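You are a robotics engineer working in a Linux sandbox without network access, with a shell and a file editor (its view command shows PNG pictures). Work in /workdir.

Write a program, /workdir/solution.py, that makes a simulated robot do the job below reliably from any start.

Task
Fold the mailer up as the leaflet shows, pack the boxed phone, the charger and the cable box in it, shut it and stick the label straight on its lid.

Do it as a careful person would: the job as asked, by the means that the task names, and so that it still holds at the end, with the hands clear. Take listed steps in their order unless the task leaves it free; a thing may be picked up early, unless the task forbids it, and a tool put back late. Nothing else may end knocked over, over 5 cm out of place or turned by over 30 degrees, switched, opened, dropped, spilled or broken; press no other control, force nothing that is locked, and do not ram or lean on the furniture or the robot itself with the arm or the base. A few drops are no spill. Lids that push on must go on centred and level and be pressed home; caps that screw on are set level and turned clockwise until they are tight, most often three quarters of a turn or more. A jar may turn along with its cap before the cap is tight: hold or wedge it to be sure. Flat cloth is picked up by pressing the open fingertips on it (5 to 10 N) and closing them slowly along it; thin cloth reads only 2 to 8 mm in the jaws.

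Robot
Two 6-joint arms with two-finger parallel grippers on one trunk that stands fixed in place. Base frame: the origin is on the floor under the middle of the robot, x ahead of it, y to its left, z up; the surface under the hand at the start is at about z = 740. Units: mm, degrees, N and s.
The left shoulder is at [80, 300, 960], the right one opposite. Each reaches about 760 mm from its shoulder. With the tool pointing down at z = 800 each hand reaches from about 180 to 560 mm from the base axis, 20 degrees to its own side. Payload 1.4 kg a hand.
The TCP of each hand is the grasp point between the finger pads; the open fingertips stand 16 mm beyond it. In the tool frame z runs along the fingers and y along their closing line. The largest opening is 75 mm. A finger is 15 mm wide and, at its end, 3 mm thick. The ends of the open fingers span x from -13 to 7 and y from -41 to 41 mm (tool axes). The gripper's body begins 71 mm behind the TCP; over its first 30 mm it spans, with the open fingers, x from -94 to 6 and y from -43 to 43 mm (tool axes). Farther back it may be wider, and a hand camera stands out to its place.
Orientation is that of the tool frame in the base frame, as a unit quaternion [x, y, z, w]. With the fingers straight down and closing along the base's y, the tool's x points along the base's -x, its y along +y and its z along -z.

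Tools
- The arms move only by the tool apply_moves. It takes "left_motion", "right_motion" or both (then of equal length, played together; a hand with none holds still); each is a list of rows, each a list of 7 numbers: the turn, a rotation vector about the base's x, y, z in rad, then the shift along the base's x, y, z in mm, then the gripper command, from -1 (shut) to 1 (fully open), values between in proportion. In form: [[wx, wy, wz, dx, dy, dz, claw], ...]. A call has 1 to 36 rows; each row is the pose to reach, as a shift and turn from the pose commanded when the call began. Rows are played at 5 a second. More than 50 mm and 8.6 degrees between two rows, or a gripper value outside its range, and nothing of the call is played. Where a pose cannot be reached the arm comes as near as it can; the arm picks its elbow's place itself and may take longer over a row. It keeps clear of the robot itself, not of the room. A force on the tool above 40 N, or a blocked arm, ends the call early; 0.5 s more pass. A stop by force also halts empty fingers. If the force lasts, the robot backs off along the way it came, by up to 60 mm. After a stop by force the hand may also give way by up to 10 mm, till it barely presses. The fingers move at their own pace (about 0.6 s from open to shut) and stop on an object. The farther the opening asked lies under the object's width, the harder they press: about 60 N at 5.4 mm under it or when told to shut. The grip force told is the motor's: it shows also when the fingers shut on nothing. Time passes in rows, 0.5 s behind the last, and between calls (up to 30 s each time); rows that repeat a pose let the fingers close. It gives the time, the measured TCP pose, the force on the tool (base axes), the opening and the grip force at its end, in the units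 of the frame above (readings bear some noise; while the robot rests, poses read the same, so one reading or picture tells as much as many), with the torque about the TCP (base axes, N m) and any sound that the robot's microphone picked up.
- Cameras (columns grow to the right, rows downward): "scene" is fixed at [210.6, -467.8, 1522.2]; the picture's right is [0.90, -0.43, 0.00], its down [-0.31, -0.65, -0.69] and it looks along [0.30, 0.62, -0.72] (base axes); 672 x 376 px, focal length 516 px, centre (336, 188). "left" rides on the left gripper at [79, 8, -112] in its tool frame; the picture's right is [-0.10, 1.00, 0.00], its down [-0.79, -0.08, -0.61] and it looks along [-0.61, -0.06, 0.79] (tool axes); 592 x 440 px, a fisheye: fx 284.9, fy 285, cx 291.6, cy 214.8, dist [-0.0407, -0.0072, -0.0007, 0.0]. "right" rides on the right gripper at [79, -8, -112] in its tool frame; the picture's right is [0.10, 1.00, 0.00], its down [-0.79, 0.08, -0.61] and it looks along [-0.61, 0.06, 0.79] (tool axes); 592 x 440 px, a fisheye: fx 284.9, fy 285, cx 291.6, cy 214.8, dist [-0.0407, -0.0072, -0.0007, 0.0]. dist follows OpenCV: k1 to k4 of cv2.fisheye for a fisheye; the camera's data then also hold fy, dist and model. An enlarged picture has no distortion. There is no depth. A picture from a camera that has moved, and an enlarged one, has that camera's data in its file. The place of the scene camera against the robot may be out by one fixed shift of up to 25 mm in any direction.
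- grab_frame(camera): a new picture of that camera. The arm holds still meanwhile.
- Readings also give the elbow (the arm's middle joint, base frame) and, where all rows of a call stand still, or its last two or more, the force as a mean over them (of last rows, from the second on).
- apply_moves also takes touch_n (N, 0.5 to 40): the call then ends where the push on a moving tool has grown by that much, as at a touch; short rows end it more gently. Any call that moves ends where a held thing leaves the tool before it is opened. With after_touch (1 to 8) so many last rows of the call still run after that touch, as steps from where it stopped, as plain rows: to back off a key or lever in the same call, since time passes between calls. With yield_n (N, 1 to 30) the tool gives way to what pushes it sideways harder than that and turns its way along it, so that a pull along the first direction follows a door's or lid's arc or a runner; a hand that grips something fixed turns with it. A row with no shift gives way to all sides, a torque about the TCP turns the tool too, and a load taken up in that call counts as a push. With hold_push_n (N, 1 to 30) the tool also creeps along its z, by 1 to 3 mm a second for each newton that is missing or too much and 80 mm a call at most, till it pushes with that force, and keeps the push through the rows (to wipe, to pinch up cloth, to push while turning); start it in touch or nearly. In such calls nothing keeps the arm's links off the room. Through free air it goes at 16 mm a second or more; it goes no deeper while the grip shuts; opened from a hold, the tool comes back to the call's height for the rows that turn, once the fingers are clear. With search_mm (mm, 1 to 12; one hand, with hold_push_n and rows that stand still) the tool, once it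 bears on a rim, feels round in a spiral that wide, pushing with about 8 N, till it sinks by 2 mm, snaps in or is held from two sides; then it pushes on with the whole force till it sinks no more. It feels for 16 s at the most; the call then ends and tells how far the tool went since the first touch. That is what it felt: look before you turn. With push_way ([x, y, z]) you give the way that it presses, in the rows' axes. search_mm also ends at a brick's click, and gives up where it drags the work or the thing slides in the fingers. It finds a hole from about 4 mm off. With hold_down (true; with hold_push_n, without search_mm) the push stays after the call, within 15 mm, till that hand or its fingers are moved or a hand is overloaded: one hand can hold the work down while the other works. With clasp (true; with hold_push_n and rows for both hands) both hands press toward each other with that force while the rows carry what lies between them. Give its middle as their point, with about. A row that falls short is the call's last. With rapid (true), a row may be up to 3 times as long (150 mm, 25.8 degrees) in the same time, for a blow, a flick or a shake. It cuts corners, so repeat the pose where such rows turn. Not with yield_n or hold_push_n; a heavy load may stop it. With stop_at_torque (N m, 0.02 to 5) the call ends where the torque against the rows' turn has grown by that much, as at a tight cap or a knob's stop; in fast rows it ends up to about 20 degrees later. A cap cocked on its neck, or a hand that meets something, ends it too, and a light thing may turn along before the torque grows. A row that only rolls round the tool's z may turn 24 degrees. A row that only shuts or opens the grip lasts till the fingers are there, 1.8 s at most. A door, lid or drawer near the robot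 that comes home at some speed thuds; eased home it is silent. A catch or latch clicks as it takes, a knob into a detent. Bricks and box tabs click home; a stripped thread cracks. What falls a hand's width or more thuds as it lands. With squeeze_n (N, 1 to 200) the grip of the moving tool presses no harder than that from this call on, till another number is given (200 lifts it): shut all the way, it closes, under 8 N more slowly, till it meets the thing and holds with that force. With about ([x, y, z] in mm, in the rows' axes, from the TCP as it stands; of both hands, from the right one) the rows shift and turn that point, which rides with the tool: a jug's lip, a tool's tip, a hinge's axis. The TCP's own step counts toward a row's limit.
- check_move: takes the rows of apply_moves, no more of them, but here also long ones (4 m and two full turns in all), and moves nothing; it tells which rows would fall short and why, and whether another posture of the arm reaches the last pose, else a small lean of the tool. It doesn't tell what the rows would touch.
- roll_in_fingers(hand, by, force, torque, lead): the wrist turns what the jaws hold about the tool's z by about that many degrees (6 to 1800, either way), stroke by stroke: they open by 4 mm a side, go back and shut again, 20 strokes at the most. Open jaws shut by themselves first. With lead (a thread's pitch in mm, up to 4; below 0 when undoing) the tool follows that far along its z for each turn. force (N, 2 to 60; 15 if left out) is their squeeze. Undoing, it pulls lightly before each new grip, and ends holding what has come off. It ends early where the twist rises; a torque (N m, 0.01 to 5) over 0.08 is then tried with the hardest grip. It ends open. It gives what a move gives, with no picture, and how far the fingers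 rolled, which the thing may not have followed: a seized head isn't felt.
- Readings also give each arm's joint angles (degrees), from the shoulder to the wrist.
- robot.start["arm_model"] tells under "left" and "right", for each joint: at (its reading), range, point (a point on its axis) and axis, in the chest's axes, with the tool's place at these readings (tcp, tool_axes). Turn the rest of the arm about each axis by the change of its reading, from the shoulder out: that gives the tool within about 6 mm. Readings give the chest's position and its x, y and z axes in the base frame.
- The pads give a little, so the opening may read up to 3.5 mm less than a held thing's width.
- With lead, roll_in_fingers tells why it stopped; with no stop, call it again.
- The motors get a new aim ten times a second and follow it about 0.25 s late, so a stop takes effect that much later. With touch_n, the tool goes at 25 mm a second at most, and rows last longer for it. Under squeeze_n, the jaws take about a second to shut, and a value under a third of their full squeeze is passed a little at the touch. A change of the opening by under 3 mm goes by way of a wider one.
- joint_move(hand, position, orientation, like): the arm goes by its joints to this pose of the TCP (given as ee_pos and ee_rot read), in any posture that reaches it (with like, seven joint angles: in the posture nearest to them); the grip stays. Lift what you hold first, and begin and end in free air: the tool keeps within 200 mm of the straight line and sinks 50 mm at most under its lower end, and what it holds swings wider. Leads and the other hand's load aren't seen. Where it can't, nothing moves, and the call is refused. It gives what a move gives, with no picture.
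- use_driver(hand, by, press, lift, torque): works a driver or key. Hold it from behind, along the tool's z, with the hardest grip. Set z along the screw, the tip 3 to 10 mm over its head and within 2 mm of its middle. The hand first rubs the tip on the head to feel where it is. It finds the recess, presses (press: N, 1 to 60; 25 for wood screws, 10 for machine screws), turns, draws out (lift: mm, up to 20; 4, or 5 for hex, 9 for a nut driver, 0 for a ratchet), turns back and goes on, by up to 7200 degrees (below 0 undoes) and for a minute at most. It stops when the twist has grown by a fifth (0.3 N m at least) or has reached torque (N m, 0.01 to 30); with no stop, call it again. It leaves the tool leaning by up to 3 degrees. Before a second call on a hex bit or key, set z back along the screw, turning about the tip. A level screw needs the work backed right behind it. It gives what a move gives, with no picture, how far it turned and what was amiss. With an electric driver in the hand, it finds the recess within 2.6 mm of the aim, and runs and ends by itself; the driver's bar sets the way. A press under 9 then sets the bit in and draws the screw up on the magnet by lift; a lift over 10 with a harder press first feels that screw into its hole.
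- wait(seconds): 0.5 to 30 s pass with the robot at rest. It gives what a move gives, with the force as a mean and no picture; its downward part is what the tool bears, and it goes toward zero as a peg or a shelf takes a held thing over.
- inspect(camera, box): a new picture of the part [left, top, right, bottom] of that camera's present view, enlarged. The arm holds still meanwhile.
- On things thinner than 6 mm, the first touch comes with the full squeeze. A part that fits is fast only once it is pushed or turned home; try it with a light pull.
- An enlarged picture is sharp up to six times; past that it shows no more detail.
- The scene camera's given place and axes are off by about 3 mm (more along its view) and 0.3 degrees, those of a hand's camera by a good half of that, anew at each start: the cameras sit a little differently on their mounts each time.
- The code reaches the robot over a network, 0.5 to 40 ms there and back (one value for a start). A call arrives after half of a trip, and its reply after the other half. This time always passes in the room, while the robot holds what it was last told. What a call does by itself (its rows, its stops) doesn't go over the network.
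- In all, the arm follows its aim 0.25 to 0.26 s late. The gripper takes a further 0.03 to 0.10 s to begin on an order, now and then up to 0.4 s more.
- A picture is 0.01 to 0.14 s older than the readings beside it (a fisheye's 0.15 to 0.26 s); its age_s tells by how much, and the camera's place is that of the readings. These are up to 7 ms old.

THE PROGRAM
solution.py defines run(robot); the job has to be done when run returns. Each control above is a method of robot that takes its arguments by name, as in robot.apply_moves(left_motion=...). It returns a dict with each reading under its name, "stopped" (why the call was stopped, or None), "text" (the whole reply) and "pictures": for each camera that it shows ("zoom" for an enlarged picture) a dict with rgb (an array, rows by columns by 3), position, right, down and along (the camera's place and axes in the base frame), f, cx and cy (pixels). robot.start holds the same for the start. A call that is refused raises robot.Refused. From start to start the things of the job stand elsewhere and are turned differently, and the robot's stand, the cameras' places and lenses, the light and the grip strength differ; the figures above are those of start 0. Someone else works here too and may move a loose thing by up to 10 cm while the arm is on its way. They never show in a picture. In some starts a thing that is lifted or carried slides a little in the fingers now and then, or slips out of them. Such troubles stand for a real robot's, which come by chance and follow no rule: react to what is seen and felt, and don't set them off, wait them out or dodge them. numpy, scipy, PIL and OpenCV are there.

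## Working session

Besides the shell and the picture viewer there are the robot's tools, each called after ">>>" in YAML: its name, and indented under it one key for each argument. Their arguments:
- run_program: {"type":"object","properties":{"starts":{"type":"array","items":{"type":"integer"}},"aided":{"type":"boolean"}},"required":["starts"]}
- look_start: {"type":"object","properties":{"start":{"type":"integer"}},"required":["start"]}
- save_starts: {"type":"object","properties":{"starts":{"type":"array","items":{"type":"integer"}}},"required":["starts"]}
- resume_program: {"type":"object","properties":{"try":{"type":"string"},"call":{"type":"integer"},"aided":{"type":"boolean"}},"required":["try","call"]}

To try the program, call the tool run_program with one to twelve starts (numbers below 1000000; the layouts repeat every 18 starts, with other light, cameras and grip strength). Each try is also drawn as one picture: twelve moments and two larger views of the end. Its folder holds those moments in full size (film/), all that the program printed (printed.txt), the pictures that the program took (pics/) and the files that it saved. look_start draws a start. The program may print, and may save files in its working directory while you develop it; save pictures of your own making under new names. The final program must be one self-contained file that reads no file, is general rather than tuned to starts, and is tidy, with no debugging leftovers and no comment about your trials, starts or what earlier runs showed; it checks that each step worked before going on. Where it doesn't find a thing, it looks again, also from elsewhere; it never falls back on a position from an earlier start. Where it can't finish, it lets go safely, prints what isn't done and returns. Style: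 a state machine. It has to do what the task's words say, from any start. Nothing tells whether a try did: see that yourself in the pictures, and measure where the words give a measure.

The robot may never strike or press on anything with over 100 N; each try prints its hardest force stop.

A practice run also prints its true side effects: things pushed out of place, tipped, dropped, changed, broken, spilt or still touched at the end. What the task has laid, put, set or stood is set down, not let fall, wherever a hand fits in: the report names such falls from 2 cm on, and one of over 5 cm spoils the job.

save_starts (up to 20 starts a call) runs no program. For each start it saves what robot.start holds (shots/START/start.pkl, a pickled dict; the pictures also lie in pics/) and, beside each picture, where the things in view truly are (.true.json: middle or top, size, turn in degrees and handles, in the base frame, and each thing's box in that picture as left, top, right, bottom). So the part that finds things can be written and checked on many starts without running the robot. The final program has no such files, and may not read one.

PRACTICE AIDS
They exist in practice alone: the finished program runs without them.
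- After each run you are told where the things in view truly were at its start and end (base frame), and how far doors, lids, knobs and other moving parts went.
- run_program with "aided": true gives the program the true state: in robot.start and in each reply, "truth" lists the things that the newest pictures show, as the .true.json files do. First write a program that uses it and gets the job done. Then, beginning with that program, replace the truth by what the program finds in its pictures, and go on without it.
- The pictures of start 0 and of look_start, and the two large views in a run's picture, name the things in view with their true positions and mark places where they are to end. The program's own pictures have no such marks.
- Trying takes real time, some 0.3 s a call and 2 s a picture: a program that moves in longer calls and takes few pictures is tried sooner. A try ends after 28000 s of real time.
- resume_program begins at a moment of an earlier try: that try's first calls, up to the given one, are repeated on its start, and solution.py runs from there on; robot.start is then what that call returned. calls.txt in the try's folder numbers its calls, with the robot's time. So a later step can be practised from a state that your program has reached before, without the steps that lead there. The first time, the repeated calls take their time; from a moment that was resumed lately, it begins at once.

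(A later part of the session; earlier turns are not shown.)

>>> run_program:
  starts: [0,2,3,5,7,9,12,14,16,17]
  aided: true

```text
start 0: the program ran to its end; ended at 133 s after 65 calls; force stops 0; side effects: none; picture: runs/092_start0/film.png
truly, at the start (base frame, mm): mailer middle [318.0, 59.0, 741.0], turned -88.0 degrees; boxed phone middle [319.0, 342.0, 750.0], turned -90.0 degrees; mailer inside top [322.0, 60.0, 743.0], turned -88.0 degrees; charger middle [631.0, 272.0, 753.0], turned 29.0 degrees; cable box middle [474.0, 275.0, 749.0], turned -125.0 degrees; label middle [472.0, -153.0, 815.0], turned -117.0 degrees; mailer right front ear middle [236.0, -61.0, 741.0], turned to -0.0 degrees (shut 90.0, open 0.0); mailer front wall middle [231.0, 57.0, 741.0], turned to 0.0 degrees (shut 90.0, open 0.0); mailer left inner wall middle [313.0, 250.0, 741.0], turned to 0.0 degrees (shut 90.0, open 0.0); mailer right outer wall middle [322.0, -67.0, 741.0], turned to -0.0 degrees (shut 90.0, open 0.0); mailer left wall top middle [313.0, 218.0, 741.0], turned to 0.0 degrees (shut 90.0, open 0.0); mailer right wall top middle [323.0, -99.0, 741.0], turned to 0.0 degrees (shut 90.0, open 0.0); mailer left back ear middle [400.0, 180.0, 741.0], turned to 0.0 degrees (shut 90.0, open 0.0); mailer left outer wall middle [314.0, 185.0, 741.0], turned to -0.0 degrees (shut 90.0, open 0.0); mailer right inner wall middle [324.0, -132.0, 741.0], turned to 0.0 degrees (shut 90.0, open 0.0); mailer right back ear middle [407.0, -56.0, 741.0], turned to 0.0 degrees (shut 90.0, open 0.0)
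truly, at the end (base frame, mm): mailer middle [321.0, 60.0, 741.0], turned -88.0 degrees; boxed phone middle [319.0, 342.0, 750.0], turned -90.0 degrees; mailer inside top [325.0, 60.0, 743.0], turned -88.0 degrees; charger middle [631.0, 272.0, 753.0], turned 29.0 degrees; cable box middle [474.0, 275.0, 749.0], turned -125.0 degrees; label middle [323.0, 60.0, 743.0], turned 92.0 degrees; mailer left back ear middle [403.0, 181.0, 742.0], turned to 0.0 degrees (shut 90.0, open 0.0); mailer left outer wall middle [317.0, 186.0, 742.0], turned to 0.0 degrees (shut 90.0, open 0.0); mailer left wall top middle [316.0, 219.0, 742.0], turned to -0.0 degrees (shut 90.0, open 0.0); mailer back wall middle [408.0, 63.0, 742.0], turned to 0.0 degrees (shut 90.0, open 0.0); mailer left inner wall middle [315.0, 251.0, 742.0], turned to -0.0 degrees (shut 90.0, open 0.0); mailer left front ear middle [232.0, 176.0, 742.0], turned to 0.0 degrees (shut 90.0, open 0.0); mailer left lid wing middle [491.0, 172.0, 742.0], turned to 0.0 degrees (shut 90.0, open 0.0); air blower middle [257.0, -448.0, 797.0], turned -90.0 degrees; mailer front wall middle [234.0, 57.0, 742.0], turned to 0.0 degrees (shut 90.0, open 0.0); mailer lid middle [494.0, 65.0, 742.0], turned to -0.0 degrees (shut 90.0, open 0.0)
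truly, parts that move: mailer right front ear turns from 90 (shut) to 0 (open) degrees: -0 at the start, -0 to -0 on the way, 0 at the end; mailer front wall turns from 90 (shut) to 0 (open) degrees: 0 at the start, 0 to 0 on the way, 0 at the end; mailer left inner wall turns from 90 (shut) to 0 (open) degrees: 0 at the start, 0 to 0 on the way, -0 at the end; mailer right outer wall turns from 90 (shut) to 0 (open) degrees: -0 at the start, -0 to -0 on the way, 0 at the end; mailer left wall top turns from 90 (shut) to 0 (open) degrees: 0 at the start, 0 to 0 on the way, -0 at the end; mailer right wall top turns from 90 (shut) to 0 (open) degrees: 0 at the start, 0 to 0 on the way, -0 at the end; mailer left back ear turns from 90 (shut) to 0 (open) degrees: 0 at the start, 0 to 0 on the way, 0 at the end; mailer left outer wall turns from 90 (shut) to 0 (open) degrees: -0 at the start, -0 to -0 on the way, 0 at the end
lab[0,2,2]-180 [323  60 743  92   0]

start 2: the program ran to its end; ended at 117 s after 62 calls; force stops 0; side effects: none; picture: runs/092_start2/film.png
truly, at the start (base frame, mm): mailer middle [395.0, 84.0, 741.0], turned -125.0 degrees; boxed phone middle [358.0, 349.0, 750.0], turned -47.0 degrees; mailer inside top [398.0, 81.0, 743.0], turned -125.0 degrees; charger middle [566.0, 339.0, 753.0], turned 157.0 degrees; cable box middle [664.0, 366.0, 749.0], turned 148.0 degrees; label middle [375.0, -202.0, 815.0], turned -67.0 degrees; mailer right wall top middle [304.0, -47.0, 741.0], turned to 0.0 degrees (shut 90.0, open 0.0); mailer right inner wall middle [285.0, -73.0, 741.0], turned to 0.0 degrees (shut 90.0, open 0.0); mailer right outer wall middle [323.0, -20.0, 741.0], turned to -0.0 degrees (shut 90.0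, open 0.0); mailer right front ear middle [257.0, 36.0, 741.0], turned to -0.0 degrees (shut 90.0, open 0.0); mailer right back ear middle [397.0, -62.0, 741.0], turned to 0.0 degrees (shut 90.0, open 0.0); label feeder middle [413.0, -186.0, 777.0], turned -67.0 degrees; mailer front wall middle [324.0, 133.0, 741.0], turned to 0.0 degrees (shut 90.0, open 0.0); mailer back wall middle [466.0, 34.0, 741.0], turned to -0.0 degrees (shut 90.0, open 0.0); mailer right lid wing middle [476.0, -103.0, 741.0], turned to 0.0 degrees (shut 90.0, open 0.0); mailer lid middle [536.0, -15.0, 741.0], turned to -0.0 degrees (shut 90.0, open 0.0)
truly, at the end (base frame, mm): mailer middle [393.0, 84.0, 741.0], turned -125.0 degrees; boxed phone middle [358.0, 349.0, 750.0], turned -47.0 degrees; mailer inside top [397.0, 82.0, 743.0], turned -125.0 degrees; charger middle [566.0, 339.0, 753.0], turned 157.0 degrees; cable box middle [664.0, 366.0, 749.0], turned 148.0 degrees; label middle [390.0, 85.0, 743.0], turned -124.0 degrees; mailer left outer wall middle [465.0, 188.0, 742.0], turned to 0.0 degrees (shut 90.0, open 0.0); air blower middle [307.0, -398.0, 797.0], turned -90.0 degrees; mailer back wall middle [465.0, 35.0, 742.0], turned to 0.0 degrees (shut 90.0, open 0.0); mailer front wall middle [322.0, 134.0, 742.0], turned to 0.0 degrees (shut 90.0, open 0.0); mailer left back ear middle [531.0, 133.0, 742.0], turned to 0.0 degrees (shut 90.0, open 0.0); mailer left wall top middle [484.0, 215.0, 742.0], turned to -0.0 degrees (shut 90.0, open 0.0); mailer left front ear middle [390.0, 231.0, 742.0], turned to 0.0 degrees (shut 90.0, open 0.0); label feeder middle [413.0, -186.0, 777.0], turned -67.0 degrees; mailer left inner wall middle [502.0, 242.0, 742.0], turned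 to -0.0 degrees (shut 90.0, open 0.0); dust brush middle [307.0, -464.0, 780.0], turned -90.0 degrees
truly, parts that move: mailer right wall top turns from 90 (shut) to 0 (open) degrees: 0 at the start, 0 to 0 on the way, -0 at the end; mailer right inner wall turns from 90 (shut) to 0 (open) degrees: 0 at the start, 0 to 0 on the way, -0 at the end; mailer right outer wall turns from 90 (shut) to 0 (open) degrees: -0 at the start, -0 to 0.1 on the way, 0.1 at the end; mailer right front ear turns from 90 (shut) to 0 (open) degrees: -0 at the start, -0 to 0.1 on the way, 0.1 at the end; mailer right back ear turns from 90 (shut) to 0 (open) degrees: 0 at the start, 0 to 0.1 on the way, 0.1 at the end; mailer front wall turns from 90 (shut) to 0 (open) degrees: 0 at the start, 0 to 0 on the way, 0 at the end; mailer back wall turns from 90 (shut) to 0 (open) degrees: -0 at the start, -0 to -0 on the way, 0 at the end; mailer right lid wing turns from 90 (shut) to 0 (open) degrees: 0 at the start, 0 to 0 on the way, 0 at the end
lab[1,-3,2]1 [ 390   85  743 -124    0]

start 3: the program ran to its end; ended at 111 s after 59 calls; force stops 0; side effects: none; picture: runs/092_start3/film.png
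truly, at the start (base frame, mm): mailer middle [318.0, 62.0, 741.0], turned -132.0 degrees; boxed phone middle [343.0, 277.0, 750.0], turned -75.0 degrees; mailer inside top [321.0, 60.0, 743.0], turned -132.0 degrees; charger middle [567.0, 153.0, 753.0], turned 17.0 degrees; cable box middle [552.0, 239.0, 749.0], turned 54.0 degrees; label middle [305.0, -404.0, 815.0], turned -71.0 degrees; mailer right back ear middle [302.0, -83.0, 741.0], turned to 0.0 degrees (shut 90.0, open 0.0); mailer right lid wing middle [374.0, -133.0, 741.0], turned to 0.0 degrees (shut 90.0, open 0.0); mailer right outer wall middle [233.0, -31.0, 741.0], turned to -0.0 degrees (shut 90.0, open 0.0); mailer right wall top middle [211.0, -55.0, 741.0], turned to 0.0 degrees (shut 90.0, open 0.0); mailer back wall middle [383.0, 4.0, 741.0], turned to -0.0 degrees (shut 90.0, open 0.0); mailer right inner wall middle [189.0, -79.0, 741.0], turned to 0.0 degrees (shut 90.0, open 0.0); mailer lid middle [446.0, -54.0, 741.0], turned to -0.0 degrees (shut 90.0, open 0.0); mailer left front ear middle [334.0, 208.0, 741.0], turned to -0.0 degrees (shut 90.0, open 0.0); mailer tuck flap middle [506.0, -109.0, 741.0], turned to -0.0 degrees (shut 90.0, open 0.0); mailer right front ear middle [175.0, 33.0, 741.0], turned to -0.0 degrees (shut 90.0, open 0.0)
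truly, at the end (base frame, mm): mailer middle [319.0, 62.0, 741.0], turned -132.0 degrees; boxed phone middle [343.0, 277.0, 750.0], turned -75.0 degrees; mailer inside top [321.0, 59.0, 743.0], turned -132.0 degrees; charger middle [567.0, 153.0, 753.0], turned 17.0 degrees; cable box middle [552.0, 239.0, 749.0], turned 54.0 degrees; label middle [321.0, 65.0, 743.0], turned 47.0 degrees; mailer right back ear middle [302.0, -83.0, 742.0], turned to 0.0 degrees (shut 90.0, open 0.0); mailer left front ear middle [335.0, 207.0, 742.0], turned to 0.0 degrees (shut 90.0, open 0.0); mailer back wall middle [383.0, 3.0, 742.0], turned to 0.0 degrees (shut 90.0, open 0.0); mailer right lid wing middle [375.0, -134.0, 742.0], turned to 0.0 degrees (shut 90.0, open 0.0); mailer right outer wall middle [234.0, -31.0, 742.0], turned to 0.0 degrees (shut 90.0, open 0.0); mailer lid middle [446.0, -54.0, 742.0], turned to -0.0 degrees (shut 90.0, open 0.0); mailer right wall top middle [211.0, -55.0, 742.0], turned to -0.0 degrees (shut 90.0, open 0.0); mailer left wall top middle [426.0, 179.0, 742.0], turned to -0.0 degrees (shut 90.0, open 0.0); mailer left inner wall middle [447.0, 203.0, 742.0], turned to -0.0 degrees (shut 90.0, open 0.0); mailer right inner wall middle [190.0, -79.0, 742.0], turned to -0.0 degrees (shut 90.0, open 0.0)
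truly, parts that move: mailer right back ear turns from 90 (shut) to 0 (open) degrees: 0 at the start, 0 to 0 on the way, 0 at the end; mailer right lid wing turns from 90 (shut) to 0 (open) degrees: 0 at the start, 0 to 0 on the way, 0 at the end; mailer right outer wall turns from 90 (shut) to 0 (open) degrees: -0 at the start, -0 to -0 on the way, 0 at the end; mailer right wall top turns from 90 (shut) to 0 (open) degrees: 0 at the start, 0 to 0 on the way, -0 at the end; mailer back wall turns from 90 (shut) to 0 (open) degrees: -0 at the start, -0 to -0 on the way, 0 at the end; mailer right inner wall turns from 90 (shut) to 0 (open) degrees: 0 at the start, 0 to 0 on the way, -0 at the end; mailer lid turns from 90 (shut) to 0 (open) degrees: -0 at the start, -0 to -0 on the way, -0 at the end; mailer left front ear turns from 90 (shut) to 0 (open) degrees: -0 at the start, -0 to -0 on the way, 0 at the end
lab[-4,-1,2]179 [321  65 743  47   0]

start 5: the program ran to its end; ended at 114 s after 58 calls; force stops 0; side effects: none; picture: runs/092_start5/film.png
truly, at the start (base frame, mm): mailer middle [356.0, -121.0, 741.0], turned -56.0 degrees; boxed phone middle [360.0, 223.0, 750.0], turned -17.0 degrees; mailer inside top [359.0, -119.0, 743.0], turned -56.0 degrees; charger middle [453.0, 218.0, 753.0], turned -36.0 degrees; cable box middle [599.0, 233.0, 749.0], turned 107.0 degrees; label middle [353.0, -408.0, 815.0], turned -115.0 degrees; mailer front wall middle [284.0, -169.0, 741.0], turned to 0.0 degrees (shut 90.0, open 0.0); mailer left front ear middle [219.0, -69.0, 741.0], turned to -0.0 degrees (shut 90.0, open 0.0); mailer left outer wall middle [286.0, -16.0, 741.0], turned to -0.0 degrees (shut 90.0, open 0.0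); mailer back wall middle [429.0, -73.0, 741.0], turned to -0.0 degrees (shut 90.0, open 0.0); mailer right front ear middle [350.0, -267.0, 741.0], turned to -0.0 degrees (shut 90.0, open 0.0); mailer right outer wall middle [426.0, -226.0, 741.0], turned to -0.0 degrees (shut 90.0, open 0.0); mailer left wall top middle [268.0, 12.0, 741.0], turned to 0.0 degrees (shut 90.0, open 0.0); mailer left back ear middle [362.0, 25.0, 741.0], turned to 0.0 degrees (shut 90.0, open 0.0); mailer right wall top middle [444.0, -253.0, 741.0], turned to 0.0 degrees (shut 90.0, open 0.0); mailer left inner wall middle [250.0, 39.0, 741.0], turned to 0.0 degrees (shut 90.0, open 0.0)
truly, at the end (base frame, mm): mailer middle [352.0, -121.0, 741.0], turned -57.0 degrees; boxed phone middle [360.0, 223.0, 750.0], turned -17.0 degrees; mailer inside top [356.0, -119.0, 743.0], turned -57.0 degrees; charger middle [453.0, 218.0, 753.0], turned -36.0 degrees; cable box middle [599.0, 233.0, 749.0], turned 107.0 degrees; label middle [350.0, -119.0, 743.0], turned -57.0 degrees; mailer back wall middle [425.0, -73.0, 742.0], turned to 0.0 degrees (shut 90.0, open 0.0); mailer left back ear middle [359.0, 25.0, 742.0], turned to 0.2 degrees (shut 90.0, open 0.0); mailer right front ear middle [346.0, -267.0, 742.0], turned to 0.0 degrees (shut 90.0, open 0.0); mailer left outer wall middle [283.0, -16.0, 742.0], turned to 0.1 degrees (shut 90.0, open 0.0); mailer left lid wing middle [438.0, 63.0, 742.0], turned to 0.2 degrees (shut 90.0, open 0.0); mailer lid middle [496.0, -26.0, 742.0], turned to -0.0 degrees (shut 90.0, open 0.0); mailer left wall top middle [265.0, 11.0, 742.0], turned to -0.0 degrees (shut 90.0, open 0.0); label feeder middle [390.0, -426.0, 777.0], turned -115.0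 degrees; mailer right outer wall middle [422.0, -226.0, 742.0], turned to 0.0 degrees (shut 90.0, open 0.0); mailer front wall middle [280.0, -169.0, 742.0], turned to 0.1 degrees (shut 90.0, open 0.0)
truly, parts that move: mailer front wall turns from 90 (shut) to 0 (open) degrees: 0 at the start, 0 to 0.1 on the way, 0.1 at the end; mailer left front ear turns from 90 (shut) to 0 (open) degrees: -0 at the start, -0 to 0.2 on the way, 0.2 at the end; mailer left outer wall turns from 90 (shut) to 0 (open) degrees: -0 at the start, -0 to 0.2 on the way, 0.1 at the end; mailer back wall turns from 90 (shut) to 0 (open) degrees: -0 at the start, -0 to -0 on the way, 0 at the end; mailer right front ear turns from 90 (shut) to 0 (open) degrees: -0 at the start, -0 to -0 on the way, 0 at the end; mailer right outer wall turns from 90 (shut) to 0 (open) degrees: -0 at the start, -0 to -0 on the way, 0 at the end; mailer left wall top turns from 90 (shut) to 0 (open) degrees: 0 at the start, 0 to 0 on the way, -0 at the end; mailer left back ear turns from 90 (shut) to 0 (open) degrees: 0 at the start, 0 to 0.2 on the way, 0.2 at the end
lab[-3,-1,2]0 [ 350 -119  743  -57    0]

start 7: the program ran to its end; ended at 121 s after 60 calls; force stops 0; side effects: none; picture: runs/092_start7/film.png
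truly, at the start (base frame, mm): mailer middle [420.0, 78.0, 741.0], turned -104.0 degrees; boxed phone middle [340.0, 339.0, 750.0], turned -106.0 degrees; mailer inside top [424.0, 77.0, 743.0], turned -104.0 degrees; charger middle [632.0, 227.0, 753.0], turned 16.0 degrees; cable box middle [687.0, 337.0, 749.0], turned -115.0 degrees; label middle [510.0, -187.0, 815.0], turned -118.0 degrees; mailer right front ear middle [308.0, -15.0, 741.0], turned to -0.0 degrees (shut 90.0, open 0.0); mailer left front ear middle [367.0, 214.0, 741.0], turned to -0.0 degrees (shut 90.0, open 0.0); mailer right wall top middle [381.0, -76.0, 741.0], turned to 0.0 degrees (shut 90.0, open 0.0); mailer right outer wall middle [389.0, -44.0, 741.0], turned to -0.0 degrees (shut 90.0, open 0.0); mailer right inner wall middle [373.0, -107.0, 741.0], turned to 0.0 degrees (shut 90.0, open 0.0); mailer front wall middle [336.0, 100.0, 741.0], turned to 0.0 degrees (shut 90.0, open 0.0); mailer left outer wall middle [452.0, 200.0, 741.0], turned to -0.0 degrees (shut 90.0, open 0.0); mailer left wall top middle [460.0, 232.0, 741.0], turned to 0.0 degrees (shut 90.0, open 0.0); mailer left inner wall middle [468.0, 263.0, 741.0], turned to 0.0 degrees (shut 90.0, open 0.0); mailer right back ear middle [474.0, -58.0, 741.0], turned to 0.0 degrees (shut 90.0, open 0.0)
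truly, at the end (base frame, mm): mailer middle [419.0, 79.0, 741.0], turned -104.0 degrees; boxed phone middle [340.0, 339.0, 750.0], turned -106.0 degrees; mailer inside top [423.0, 78.0, 743.0], turned -104.0 degrees; charger middle [632.0, 227.0, 753.0], turned 16.0 degrees; cable box middle [687.0, 337.0, 749.0], turned -115.0 degrees; label middle [427.0, 81.0, 744.0], turned -106.0 degrees; mailer left outer wall middle [450.0, 201.0, 742.0], turned to 0.0 degrees (shut 90.0, open 0.0); mailer left back ear middle [531.0, 173.0, 742.0], turned to 0.0 degrees (shut 90.0, open 0.0); mailer left wall top middle [458.0, 233.0, 742.0], turned to -0.0 degrees (shut 90.0, open 0.0); mailer back wall middle [503.0, 58.0, 742.0], turned to 0.0 degrees (shut 90.0, open 0.0); mailer left inner wall middle [465.0, 264.0, 742.0], turned to -0.0 degrees (shut 90.0, open 0.0); mailer left front ear middle [365.0, 214.0, 742.0], turned to 0.0 degrees (shut 90.0, open 0.0); mailer front wall middle [335.0, 100.0, 742.0], turned to 0.1 degrees (shut 90.0, open 0.0); mailer left lid wing middle [613.0, 140.0, 742.0], turned to -0.0 degrees (shut 90.0, open 0.0); air blower middle [307.0, -448.0, 797.0], turned -90.0 degrees; mailer lid middle [586.0, 37.0, 742.0], turned to -0.0 degrees (shut 90.0, open 0.0)
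truly, parts that move: mailer right front ear turns from 90 (shut) to 0 (open) degrees: -0 at the start, -0 to 0.7 on the way, 0.7 at the end; mailer left front ear turns from 90 (shut) to 0 (open) degrees: -0 at the start, -0 to -0 on the way, 0 at the end; mailer right wall top turns from 90 (shut) to 0 (open) degrees: 0 at the start, 0 to 0 on the way, 0 at the end; mailer right outer wall turns from 90 (shut) to 0 (open) degrees: -0 at the start, -0 to 0.7 on the way, 0.5 at the end; mailer right inner wall turns from 90 (shut) to 0 (open) degrees: 0 at the start, 0 to 0 on the way, 0 at the end; mailer front wall turns from 90 (shut) to 0 (open) degrees: 0 at the start, 0 to 0.1 on the way, 0.1 at the end; mailer left outer wall turns from 90 (shut) to 0 (open) degrees: -0 at the start, -0 to -0 on the way, 0 at the end; mailer left wall top turns from 90 (shut) to 0 (open) degrees: 0 at the start, 0 to 0 on the way, -0 at the end
lab[-4,7,3]-2 [ 427   81  744 -106    0]

start 9: the program ran to its end; ended at 55 s after 39 calls; force stops 1, the hardest at 44 N; side effects: wm label is still touched; picture: runs/092_start9/film.png
truly, at the start (base frame, mm): mailer middle [514.0, 127.0, 741.0], turned 69.0 degrees; boxed phone middle [287.0, 347.0, 750.0], turned -106.0 degrees; mailer inside top [510.0, 129.0, 743.0], turned 69.0 degrees; charger middle [438.0, 386.0, 753.0], turned -54.0 degrees; cable box middle [720.0, 365.0, 749.0], turned 127.0 degrees; label middle [255.0, -258.0, 815.0], turned -81.0 degrees; mailer left lid wing middle [313.0, 91.0, 741.0], turned to 0.0 degrees (shut 90.0, open 0.0); mailer left back ear middle [391.0, 48.0, 741.0], turned to 0.0 degrees (shut 90.0, open 0.0); mailer left inner wall middle [444.0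, -51.0, 741.0], turned to 0.0 degrees (shut 90.0, open 0.0); mailer left wall top middle [456.0, -21.0, 741.0], turned to 0.0 degrees (shut 90.0, open 0.0); label feeder middle [295.0, -251.0, 777.0], turned -81.0 degrees; mailer left outer wall middle [468.0, 10.0, 741.0], turned to -0.0 degrees (shut 90.0, open 0.0); mailer tuck flap middle [277.0, 220.0, 741.0], turned to -0.0 degrees (shut 90.0, open 0.0); mailer right lid wing middle [391.0, 290.0, 741.0], turned to 0.0 degrees (shut 90.0, open 0.0); mailer lid middle [353.0, 190.0, 741.0], turned to -0.0 degrees (shut 90.0, open 0.0); mailer back wall middle [432.0, 159.0, 741.0], turned to -0.0 degrees (shut 90.0, open 0.0)
truly, at the end (base frame, mm): mailer middle [514.0, 127.0, 741.0], turned 69.0 degrees; boxed phone middle [287.0, 347.0, 750.0], turned -106.0 degrees; mailer inside top [510.0, 129.0, 743.0], turned 69.0 degrees; charger middle [438.0, 386.0, 753.0], turned -54.0 degrees; cable box middle [720.0, 365.0, 749.0], turned 127.0 degrees; label middle [255.0, -258.0, 815.0], turned -81.0 degrees; label feeder middle [295.0, -251.0, 777.0], turned -81.0 degrees; air blower middle [257.0, -398.0, 797.0], turned -90.0 degrees; mailer right lid wing middle [391.0, 290.0, 741.0], turned to 0.0 degrees (shut 90.0, open 0.0); mailer tuck flap middle [277.0, 220.0, 741.0], turned to -0.0 degrees (shut 90.0, open 0.0); dust brush middle [257.0, -464.0, 780.0], turned -90.0 degrees; mailer lid middle [353.0, 190.0, 741.0], turned to -0.0 degrees (shut 90.0, open 0.0); yellow cloth middle [389.0, -447.0, 760.0], its own corners [[459.0, -484.0, 749.0], [385.0, -447.0, 741.0], [330.0, -459.0, 757.0], [365.0, -388.0, 752.0]], 19% lying open; mailer right back ear middle [477.0, 269.0, 741.0], turned to 0.0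 degrees (shut 90.0, open 0.0); mailer back wall middle [432.0, 159.0, 741.0], turned to -0.0 degrees (shut 90.0, open 0.0); spray bottle middle [257.0, -530.0, 796.0], turned -90.0 degrees
truly, parts that move: mailer left lid wing turns from 90 (shut) to 0 (open) degrees: 0 at the start, 0 to 0 on the way, 0 at the end; mailer left back ear turns from 90 (shut) to 0 (open) degrees: 0 at the start, 0 to 0 on the way, 0 at the end; mailer left inner wall turns from 90 (shut) to 0 (open) degrees: 0 at the start, 0 to 0 on the way, 0 at the end; mailer left wall top turns from 90 (shut) to 0 (open) degrees: 0 at the start, 0 to 0 on the way, 0 at the end; mailer left outer wall turns from 90 (shut) to 0 (open) degrees: -0 at the start, -0 to -0 on the way, -0 at the end; mailer tuck flap turns from 90 (shut) to 0 (open) degrees: -0 at the start, -0 to -0 on the way, -0 at the end; mailer right lid wing turns from 90 (shut) to 0 (open) degrees: 0 at the start, 0 to 0 on the way, 0 at the end; mailer lid turns from 90 (shut) to 0 (open) degrees: -0 at the start, -0 to -0 on the way, -0 at the end
stick_label: the move was stopped in row 2 (right hand): the

start 12: the program ran to its end; ended at 18 s after 20 calls; force stops 0; side effects: none; picture: runs/092_start12/film.png
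truly, at the start (base frame, mm): mailer middle [263.0, 167.0, 741.0], turned -84.0 degrees; boxed phone middle [473.0, 369.0, 750.0], turned -78.0 degrees; mailer inside top [267.0, 167.0, 743.0], turned -84.0 degrees; charger middle [415.0, 500.0, 753.0], turned 158.0 degrees; cable box middle [643.0, 395.0, 749.0], turned 166.0 degrees; label middle [227.0, -164.0, 815.0], turned -118.0 degrees; mailer right outer wall middle [276.0, 42.0, 741.0], turned to -0.0 degrees (shut 90.0, open 0.0); mailer right wall top middle [279.0, 9.0, 741.0], turned to 0.0 degrees (shut 90.0, open 0.0); mailer right inner wall middle [282.0, -23.0, 741.0], turned to 0.0 degrees (shut 90.0, open 0.0); mailer left back ear middle [337.0, 293.0, 741.0], turned to 0.0 degrees (shut 90.0, open 0.0); mailer right front ear middle [190.0, 41.0, 741.0], turned to -0.0 degrees (shut 90.0, open 0.0); mailer left inner wall middle [244.0, 357.0, 741.0], turned to 0.0 degrees (shut 90.0, open 0.0); mailer right back ear middle [360.0, 58.0, 741.0], turned to 0.0 degrees (shut 90.0, open 0.0); mailer left wall top middle [248.0, 325.0, 741.0], turned to 0.0 degrees (shut 90.0, open 0.0); mailer left outer wall middle [251.0, 292.0, 741.0], turned to -0.0 degrees (shut 90.0, open 0.0); mailer left lid wing middle [425.0, 290.0, 741.0], turned to 0.0 degrees (shut 90.0, open 0.0)
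truly, at the end (base frame, mm): mailer middle [263.0, 167.0, 741.0], turned -84.0 degrees; boxed phone middle [473.0, 369.0, 750.0], turned -78.0 degrees; mailer inside top [267.0, 167.0, 743.0], turned -84.0 degrees; charger middle [415.0, 500.0, 753.0], turned 158.0 degrees; cable box middle [643.0, 395.0, 749.0], turned 166.0 degrees; label middle [227.0, -164.0, 815.0], turned -118.0 degrees; mailer back wall middle [350.0, 176.0, 741.0], turned to -0.0 degrees (shut 90.0, open 0.0); mailer right inner wall middle [282.0, -23.0, 741.0], turned to 0.0 degrees (shut 90.0, open 0.0); mailer right wall top middle [279.0, 9.0, 741.0], turned to 0.0 degrees (shut 90.0, open 0.0); mailer right back ear middle [360.0, 58.0, 741.0], turned to 0.0 degrees (shut 90.0, open 0.0); mailer right outer wall middle [276.0, 42.0, 741.0], turned to -0.0 degrees (shut 90.0, open 0.0); mailer lid middle [435.0, 184.0, 741.0], turned to -0.0 degrees (shut 90.0, open 0.0); mailer left back ear middle [337.0, 293.0, 741.0], turned to 0.0 degrees (shut 90.0, open 0.0); mailer right lid wing middle [446.0, 78.0, 741.0], turned to 0.0 degrees (shut 90.0, open 0.0); mailer front wall middle [177.0, 158.0, 741.0], turned to 0.0 degrees (shut 90.0, open 0.0); mailer left outer wall middle [251.0, 292.0, 741.0], turned to -0.0 degrees (shut 90.0, open 0.0)
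truly, parts that move: mailer right outer wall turns from 90 (shut) to 0 (open) degrees: -0 at the start, -0 to -0 on the way, -0 at the end; mailer right wall top turns from 90 (shut) to 0 (open) degrees: 0 at the start, 0 to 0 on the way, 0 at the end; mailer right inner wall turns from 90 (shut) to 0 (open) degrees: 0 at the start, 0 to 0 on the way, 0 at the end; mailer left back ear turns from 90 (shut) to 0 (open) degrees: 0 at the start, 0 to 0 on the way, 0 at the end; mailer right front ear turns from 90 (shut) to 0 (open) degrees: -0 at the start, -0 to -0 on the way, -0 at the end; mailer left inner wall turns from 90 (shut) to 0 (open) degrees: 0 at the start, 0 to 0 on the way, 0 at the end; mailer right back ear turns from 90 (shut) to 0 (open) degrees: 0 at the start, 0 to 0 on the way, 0 at the end; mailer left wall top turns from 90 (shut) to 0 (open) degrees: 0 at the start, 0 to 0 on the way, 0 at the end

start 14: the program ran to its end; ended at 25 s after 26 calls; force stops 0; side effects: none; picture: runs/092_start14/film.png
truly, at the start (base frame, mm): mailer middle [352.0, -63.0, 741.0], turned 14.0 degrees; boxed phone middle [299.0, 326.0, 750.0], turned -86.0 degrees; mailer inside top [351.0, -59.0, 743.0], turned 14.0 degrees; charger middle [501.0, 255.0, 753.0], turned -21.0 degrees; cable box middle [525.0, 396.0, 749.0], turned -116.0 degrees; label middle [224.0, -308.0, 815.0], turned -119.0 degrees; mailer front wall middle [373.0, -147.0, 741.0], turned to 0.0 degrees (shut 90.0, open 0.0); mailer left outer wall middle [229.0, -93.0, 741.0], turned to -0.0 degrees (shut 90.0, open 0.0); mailer left front ear middle [257.0, -174.0, 741.0], turned to -0.0 degrees (shut 90.0, open 0.0); mailer left wall top middle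 [198.0, -101.0, 741.0], turned to -0.0 degrees (shut 90.0, open 0.0); mailer tuck flap middle [291.0, 184.0, 741.0], turned to -0.0 degrees (shut 90.0, open 0.0); mailer back wall middle [331.0, 22.0, 741.0], turned to -0.0 degrees (shut 90.0, open 0.0); mailer left back ear middle [216.0, -8.0, 741.0], turned to 0.0 degrees (shut 90.0, open 0.0); mailer left inner wall middle [166.0, -108.0, 741.0], turned to 0.0 degrees (shut 90.0, open 0.0); mailer right front ear middle [487.0, -117.0, 741.0], turned to -0.0 degrees (shut 90.0, open 0.0); mailer lid middle [310.0, 105.0, 741.0], turned to -0.0 degrees (shut 90.0, open 0.0)
truly, at the end (base frame, mm): mailer middle [352.0, -63.0, 741.0], turned 14.0 degrees; boxed phone middle [299.0, 326.0, 750.0], turned -86.0 degrees; mailer inside top [351.0, -59.0, 743.0], turned 14.0 degrees; charger middle [501.0, 255.0, 753.0], turned -21.0 degrees; cable box middle [525.0, 396.0, 749.0], turned -116.0 degrees; label middle [224.0, -308.0, 815.0], turned -119.0 degrees; mailer back wall middle [331.0, 22.0, 741.0], turned to -0.0 degrees (shut 90.0, open 0.0); mailer right back ear middle [446.0, 49.0, 741.0], turned to 0.0 degrees (shut 90.0, open 0.0); mailer lid middle [310.0, 105.0, 741.0], turned to -0.0 degrees (shut 90.0, open 0.0); mailer right lid wing middle [414.0, 131.0, 741.0], turned to 0.0 degrees (shut 90.0, open 0.0); air blower middle [207.0, -448.0, 797.0], turned -90.0 degrees; mailer right outer wall middle [474.0, -32.0, 741.0], turned to -0.0 degrees (shut 90.0, open 0.0); label feeder middle [260.0, -328.0, 777.0], turned -119.0 degrees; mailer right wall top middle [506.0, -24.0, 741.0], turned to 0.0 degrees (shut 90.0, open 0.0); mailer tuck flap middle [291.0, 184.0, 741.0], turned to -0.0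 degrees (shut 90.0, open 0.0); dust brush middle [207.0, -514.0, 780.0], turned -90.0 degrees
truly, parts that move: mailer front wall turns from 90 (shut) to 0 (open) degrees: 0 at the start, 0 to 0 on the way, 0 at the end; mailer left outer wall turns from 90 (shut) to 0 (open) degrees: -0 at the start, -0 to -0 on the way, -0 at the end; mailer left front ear turns from 90 (shut) to 0 (open) degrees: -0 at the start, -0 to -0 on the way, -0 at the end; mailer left wall top turns from 90 (shut) to 0 (open) degrees: -0 at the start, -0 to -0 on the way, -0 at the end; mailer tuck flap turns from 90 (shut) to 0 (open) degrees: -0 at the start, -0 to -0 on the way, -0 at the end; mailer back wall turns from 90 (shut) to 0 (open) degrees: -0 at the start, -0 to -0 on the way, -0 at the end; mailer left back ear turns from 90 (shut) to 0 (open) degrees: 0 at the start, 0 to 0 on the way, 0 at the end; mailer left inner wall turns from 90 (shut) to 0 (open) degrees: 0 at the start, 0 to 0 on the way, 0 at the end
stick_label: the label is out of reach

start 16: the program ran to its end; ended at 114 s after 62 calls; force stops 0; side effects: none; picture: runs/092_start16/film.png
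truly, at the start (base frame, mm): mailer middle [467.0, 133.0, 741.0], turned -100.0 degrees; boxed phone middle [614.0, 490.0, 750.0], turned -148.0 degrees; mailer inside top [471.0, 132.0, 743.0], turned -100.0 degrees; charger middle [382.0, 364.0, 753.0], turned -105.0 degrees; cable box middle [728.0, 330.0, 749.0], turned 109.0 degrees; label middle [566.0, -164.0, 815.0], turned -86.0 degrees; mailer left front ear middle [403.0, 264.0, 741.0], turned to -0.0 degrees (shut 90.0, open 0.0); mailer right front ear middle [362.0, 31.0, 741.0], turned to -0.0 degrees (shut 90.0, open 0.0); mailer front wall middle [382.0, 148.0, 741.0], turned to 0.0 degrees (shut 90.0, open 0.0); mailer right inner wall middle [434.0, -55.0, 741.0], turned to 0.0 degrees (shut 90.0, open 0.0); mailer left outer wall middle [489.0, 257.0, 741.0], turned to -0.0 degrees (shut 90.0, open 0.0); mailer right wall top middle [440.0, -24.0, 741.0], turned to 0.0 degrees (shut 90.0, open 0.0); mailer left wall top middle [494.0, 289.0, 741.0], turned to 0.0 degrees (shut 90.0, open 0.0); mailer right outer wall middle [446.0, 9.0, 741.0], turned to -0.0 degrees (shut 90.0, open 0.0); mailer left inner wall middle [500.0, 321.0, 741.0], turned to 0.0 degrees (shut 90.0, open 0.0); mailer left back ear middle [572.0, 235.0, 741.0], turned to 0.0 degrees (shut 90.0, open 0.0)
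truly, at the end (base frame, mm): mailer middle [467.0, 133.0, 741.0], turned -100.0 degrees; boxed phone middle [614.0, 490.0, 750.0], turned -148.0 degrees; mailer inside top [471.0, 132.0, 743.0], turned -100.0 degrees; charger middle [382.0, 364.0, 753.0], turned -105.0 degrees; cable box middle [728.0, 330.0, 749.0], turned 109.0 degrees; label middle [595.0, -12.0, 743.0], turned -159.0 degrees; mailer front wall middle [382.0, 148.0, 741.0], turned to 0.0 degrees (shut 90.0, open 0.0); mailer right front ear middle [362.0, 31.0, 741.0], turned to -0.0 degrees (shut 90.0, open 0.0); mailer right outer wall middle [446.0, 9.0, 741.0], turned to -0.0 degrees (shut 90.0, open 0.0); mailer left front ear middle [403.0, 264.0, 741.0], turned to -0.0 degrees (shut 90.0, open 0.0); mailer right wall top middle [440.0, -24.0, 741.0], turned to 0.0 degrees (shut 90.0, open 0.0); mailer left outer wall middle [489.0, 257.0, 741.0], turned to -0.0 degrees (shut 90.0, open 0.0); mailer back wall middle [553.0, 118.0, 741.0], turned to -0.0 degrees (shut 90.0, open 0.0); mailer right inner wall middle [434.0, -55.0, 741.0], turned to 0.0 degrees (shut 90.0, open 0.0); mailer right back ear middle [531.0, 2.0, 741.0], turned to 0.0 degrees (shut 90.0, open 0.0); mailer left wall top middle [494.0, 289.0, 741.0], turned to 0.0 degrees (shut 90.0, open 0.0)
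truly, parts that move: mailer left front ear turns from 90 (shut) to 0 (open) degrees: -0 at the start, -0 to -0 on the way, -0 at the end; mailer right front ear turns from 90 (shut) to 0 (open) degrees: -0 at the start, -0 to -0 on the way, -0 at the end; mailer front wall turns from 90 (shut) to 0 (open) degrees: 0 at the start, 0 to 0 on the way, 0 at the end; mailer right inner wall turns from 90 (shut) to 0 (open) degrees: 0 at the start, 0 to 0 on the way, 0 at the end; mailer left outer wall turns from 90 (shut) to 0 (open) degrees: -0 at the start, -0 to -0 on the way, -0 at the end; mailer right wall top turns from 90 (shut) to 0 (open) degrees: 0 at the start, 0 to 0 on the way, 0 at the end; mailer left wall top turns from 90 (shut) to 0 (open) degrees: 0 at the start, 0 to 0 on the way, 0 at the end; mailer right outer wall turns from 90 (shut) to 0 (open) degrees: -0 at the start, -0 to -0 on the way, -0 at the end
stick_label: the label is not in the fingers

start 17: the program ran to its end; ended at 121 s after 62 calls; force stops 1, the hardest at 40 N; side effects: none; picture: runs/092_start17/film.png
truly, at the start (base frame, mm): mailer middle [272.0, 4.0, 741.0], turned -114.0 degrees; boxed phone middle [386.0, 289.0, 750.0], turned -13.0 degrees; mailer inside top [276.0, 3.0, 743.0], turned -114.0 degrees; charger middle [600.0, 199.0, 753.0], turned 106.0 degrees; cable box middle [498.0, 134.0, 749.0], turned 142.0 degrees; label middle [430.0, -373.0, 815.0], turned -97.0 degrees; mailer left inner wall middle [349.0, 179.0, 741.0], turned to 0.0 degrees (shut 90.0, open 0.0); mailer left wall top middle [336.0, 150.0, 741.0], turned to 0.0 degrees (shut 90.0, open 0.0); mailer left outer wall middle [323.0, 120.0, 741.0], turned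 to -0.0 degrees (shut 90.0, open 0.0); mailer left back ear middle [398.0, 78.0, 741.0], turned to 0.0 degrees (shut 90.0, open 0.0); mailer right outer wall middle [221.0, -111.0, 741.0], turned to -0.0 degrees (shut 90.0, open 0.0); mailer left front ear middle [242.0, 147.0, 741.0], turned to -0.0 degrees (shut 90.0, open 0.0); mailer right wall top middle [208.0, -141.0, 741.0], turned to 0.0 degrees (shut 90.0, open 0.0); mailer right back ear middle [303.0, -139.0, 741.0], turned to 0.0 degrees (shut 90.0, open 0.0); mailer right inner wall middle [195.0, -171.0, 741.0], turned to 0.0 degrees (shut 90.0, open 0.0); mailer right front ear middle [146.0, -69.0, 741.0], turned to -0.0 degrees (shut 90.0, open 0.0)
truly, at the end (base frame, mm): mailer middle [273.0, 5.0, 742.0], turned -114.0 degrees; boxed phone middle [386.0, 289.0, 750.0], turned -13.0 degrees; mailer inside top [276.0, 3.0, 743.0], turned -114.0 degrees; charger middle [600.0, 199.0, 753.0], turned 106.0 degrees; cable box middle [498.0, 134.0, 749.0], turned 142.0 degrees; label middle [273.0, 9.0, 744.0], turned 66.0 degrees; mailer left outer wall middle [324.0, 120.0, 742.0], turned to 0.0 degrees (shut 90.0, open 0.0); mailer left back ear middle [399.0, 79.0, 742.0], turned to 0.0 degrees (shut 90.0, open 0.0); mailer back wall middle [353.0, -30.0, 741.0], turned to -0.0 degrees (shut 90.0, open 0.0); mailer left wall top middle [337.0, 150.0, 742.0], turned to -0.0 degrees (shut 90.0, open 0.0); mailer left front ear middle [242.0, 148.0, 742.0], turned to 0.0 degrees (shut 90.0, open 0.0); mailer front wall middle [193.0, 40.0, 742.0], turned to 0.1 degrees (shut 90.0, open 0.0); mailer left inner wall middle [350.0, 180.0, 742.0], turned to -0.0 degrees (shut 90.0, open 0.0); mailer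 left lid wing middle [475.0, 32.0, 742.0], turned to 0.1 degrees (shut 90.0, open 0.0); mailer lid middle [431.0, -65.0, 742.0], turned to 0.0 degrees (shut 90.0, open 0.0); mailer right lid wing middle [388.0, -163.0, 742.0], turned to 0.1 degrees (shut 90.0, open 0.0)
truly, parts that move: mailer left inner wall turns from 90 (shut) to 0 (open) degrees: 0 at the start, 0 to 0 on the way, -0 at the end; mailer left wall top turns from 90 (shut) to 0 (open) degrees: 0 at the start, 0 to 0 on the way, -0 at the end; mailer left outer wall turns from 90 (shut) to 0 (open) degrees: -0 at the start, -0 to -0 on the way, 0 at the end; mailer left back ear turns from 90 (shut) to 0 (open) degrees: 0 at the start, 0 to 0 on the way, 0 at the end; mailer right outer wall turns from 90 (shut) to 0 (open) degrees: -0 at the start, -0 to 0.1 on the way, 0 at the end; mailer left front ear turns from 90 (shut) to 0 (open) degrees: -0 at the start, -0 to -0 on the way, 0 at the end; mailer right wall top turns from 90 (shut) to 0 (open) degrees: 0 at the start, 0 to 0 on the way, -0 at the end; mailer right back ear turns from 90 (shut) to 0 (open) degrees: 0 at the start, 0 to 0.1 on the way, 0.1 at the end
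lab[-4,-2,2]-180 [273   9 744  66   0]
```

```bash
cd /workdir; for s in 9 12 14 16 17 7; do echo == $s; cut -c1-170 runs/092_start$s/out.txt; done; for s in 9 16; do grep -v 'fly<' runs/092_start$s/log.txt | cut -d'|' -f1 | sed 's/\.[0-9]//g' | tail -12; done
```

```text
== 9
 take left 14 16 (1, 30) [ 255 -258  815  -81    0] seen [ -81.  255. -256.] 25
stick_label: the left arm cannot reach [ 273. -242.  910.]
 take right 14 16 (-1, -15) [ 255 -258  815  -81    0] seen [ -78.  257. -253.] 36
STOPPED 38 stopped in row 2 (right hand): the force on the tool passed its limit at 44 N (the readings are from after the stop); the commanded pose is now the measured on
stick_label: the move was stopped in row 2 (right hand): the force on the tool passed its limit at 44 N (the readings are from after the stop); the commanded pose is now 
== 12
Traceback (most recent call last):
  File "/workdir/dbg.py", line 292, in label_test
    job.survey(); job.done|={'L','R',*GOODS}
    ~~~~~~~~~~^^
  File "/workdir/core.py", line 2789, in survey
    raise Trouble("not found: " + ", ".join(missing))
core.Trouble: not found: cable box

== 14
stick_label: the label is out of reach
stick_label: the label is out of reach
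== 16
 take right 2 6 (-1, 0) [ 566 -164  815  -86    0] seen [ -87.  557. -170.] 28
 taken 0.0 [ 578 -166  872  -87   45]
stick_label: the move fell short
STOPPED 38 stopped in row 17 (right hand): the held thing left the tool; the commanded pose is now the measured one
 take right 2 6 (-1, -15) [ 595  -12  743 -159    2] seen [-72. 571. -57.] 47
 taken 0.0 [ 595  -12  743 -159    2]
stick_label: the label is not in the fingers
== 17
 take right 4 6 (1, 30) [ 430 -373  815  -97    0] seen [ -94.  433. -372.] 28
 taken 0.0 [ 448 -372  876  -95   49]
stick_label:  m-114,273,5 d[2 -4 4]  lab[-4,-2,2]-180 CK50 t88 c8
STOPPED 56 stopped in row 11 (left hand): the force on the tool passed its limit at 40 N (the readings are from after the stop); the commanded pose is now the measured on
smooth_label: the move was stopped in row 11 (left hand): the force on the tool passed its limit at 40 N (the readings are from after the stop); the commanded pose is now
lab[-4,-2,2]-180 [273   9 744  66   0]
== 7
 take right 3 6 (-1, 0) [ 510 -187  815 -118    0] seen [-118.  500. -195.] 28
 taken 0.3 [ 521 -192  876 -118   45]
stick_label:  m-104,419,79 d[-1 -3 -6]  lab[-4,7,3]-2 CK49 t80 c9
smooth_label:  m-104,419,79 d[0 -1 -4]  lab[-4,7,3]-2 CK57 t116 c12
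lab[-4,7,3]-2 [ 427   81  744 -106    0]
12 t11 calibrate<find_blank L[16. 81 112] e[-0 1 -1] felt[0 0 0] F3 R[-199 -0. 112] e[0 2. -0] felt[0 0 1] F8 
15 t15 calibrate<find_blank L[0 116 103] e[-0. -0 -0] felt[0 0 -1] F8 R[-209 37 102] e[1 -0 -0] felt[0 0 1] F8 
18 t17 calibrate<find_blank L[0 51 94] e[-0 0 -0. ] felt[0 0 0] F7 R[-171 -13 94] e[-1 -1 0] felt[0 0 0] F9 
===== stick_label
26 t28 taken<stick_label L[-455 115 78] e[-0 -0 16] felt[-2 -1 -4] F6 o75/0 
27 t29 settle<taken L[-456 115 77] e[-1 -0 15] felt[-4 -2 -8] F17 o74/0 
28 t30 settle<taken L[-457 115 76] e[-1 -1 14] felt[-6 -3 -11] F19 o74/0 
29 t31 settle<taken L[-457 115 75] e[-2 -1 13] felt[-7 -4 -14] F24 o74/0 
30 t37 taken<stick_label L[-459 119 80] e[1 -6 -1] felt[0 0 1] F14 
===== stick_label
37 t53 taken<stick_label R[-460 116 75] e[-3 3 14] felt[1 -2 -20] F25 o74/0 
39 t55 settle<taken R[-460 115 78] e[0. 0. 0.] felt[1 1 7] F6 o74/0 
34 t51 taken<stick_label R[280 128 155] e[0 -0. -3. ] felt[0 -1 1] F7 
TEXT 37 ['right hand out of reach, approached as far as the arm can: row 12 (row 12: the arm would meet the other arm; short by 18 mm and 1 degrees)']
===== stick_label
48 t87 taken<stick_label R[181 103 71] e[0 -1 -2] felt[-1 1 0] F4 o31/0 
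49 t88 settle<taken R[181 104 73. ] e[0 -0 -0] felt[0 1 0] F4 o31/0 
50 t90 taken<stick_label R[178 108 78] e[-2 3 4] felt[0 -1 0] F6 
51 t95 taken<stick_label R[170 125 154] e[0 1 -4] felt[0 -1 1] F8 
  track 56  208/232 d[-0 6 -5] 
  track 58  272/299 d[-0 5 -5] 
  track 60  223/226 d[-0 5 -5] 
61 t113 let_go<let R[-4. -17 72] e[-6 -1 2] felt[0 0 0] F9 
62 t114 withdraw<let_go R[12 -64 97] e[0 2 -4] felt[0 -1 1] F8 
```

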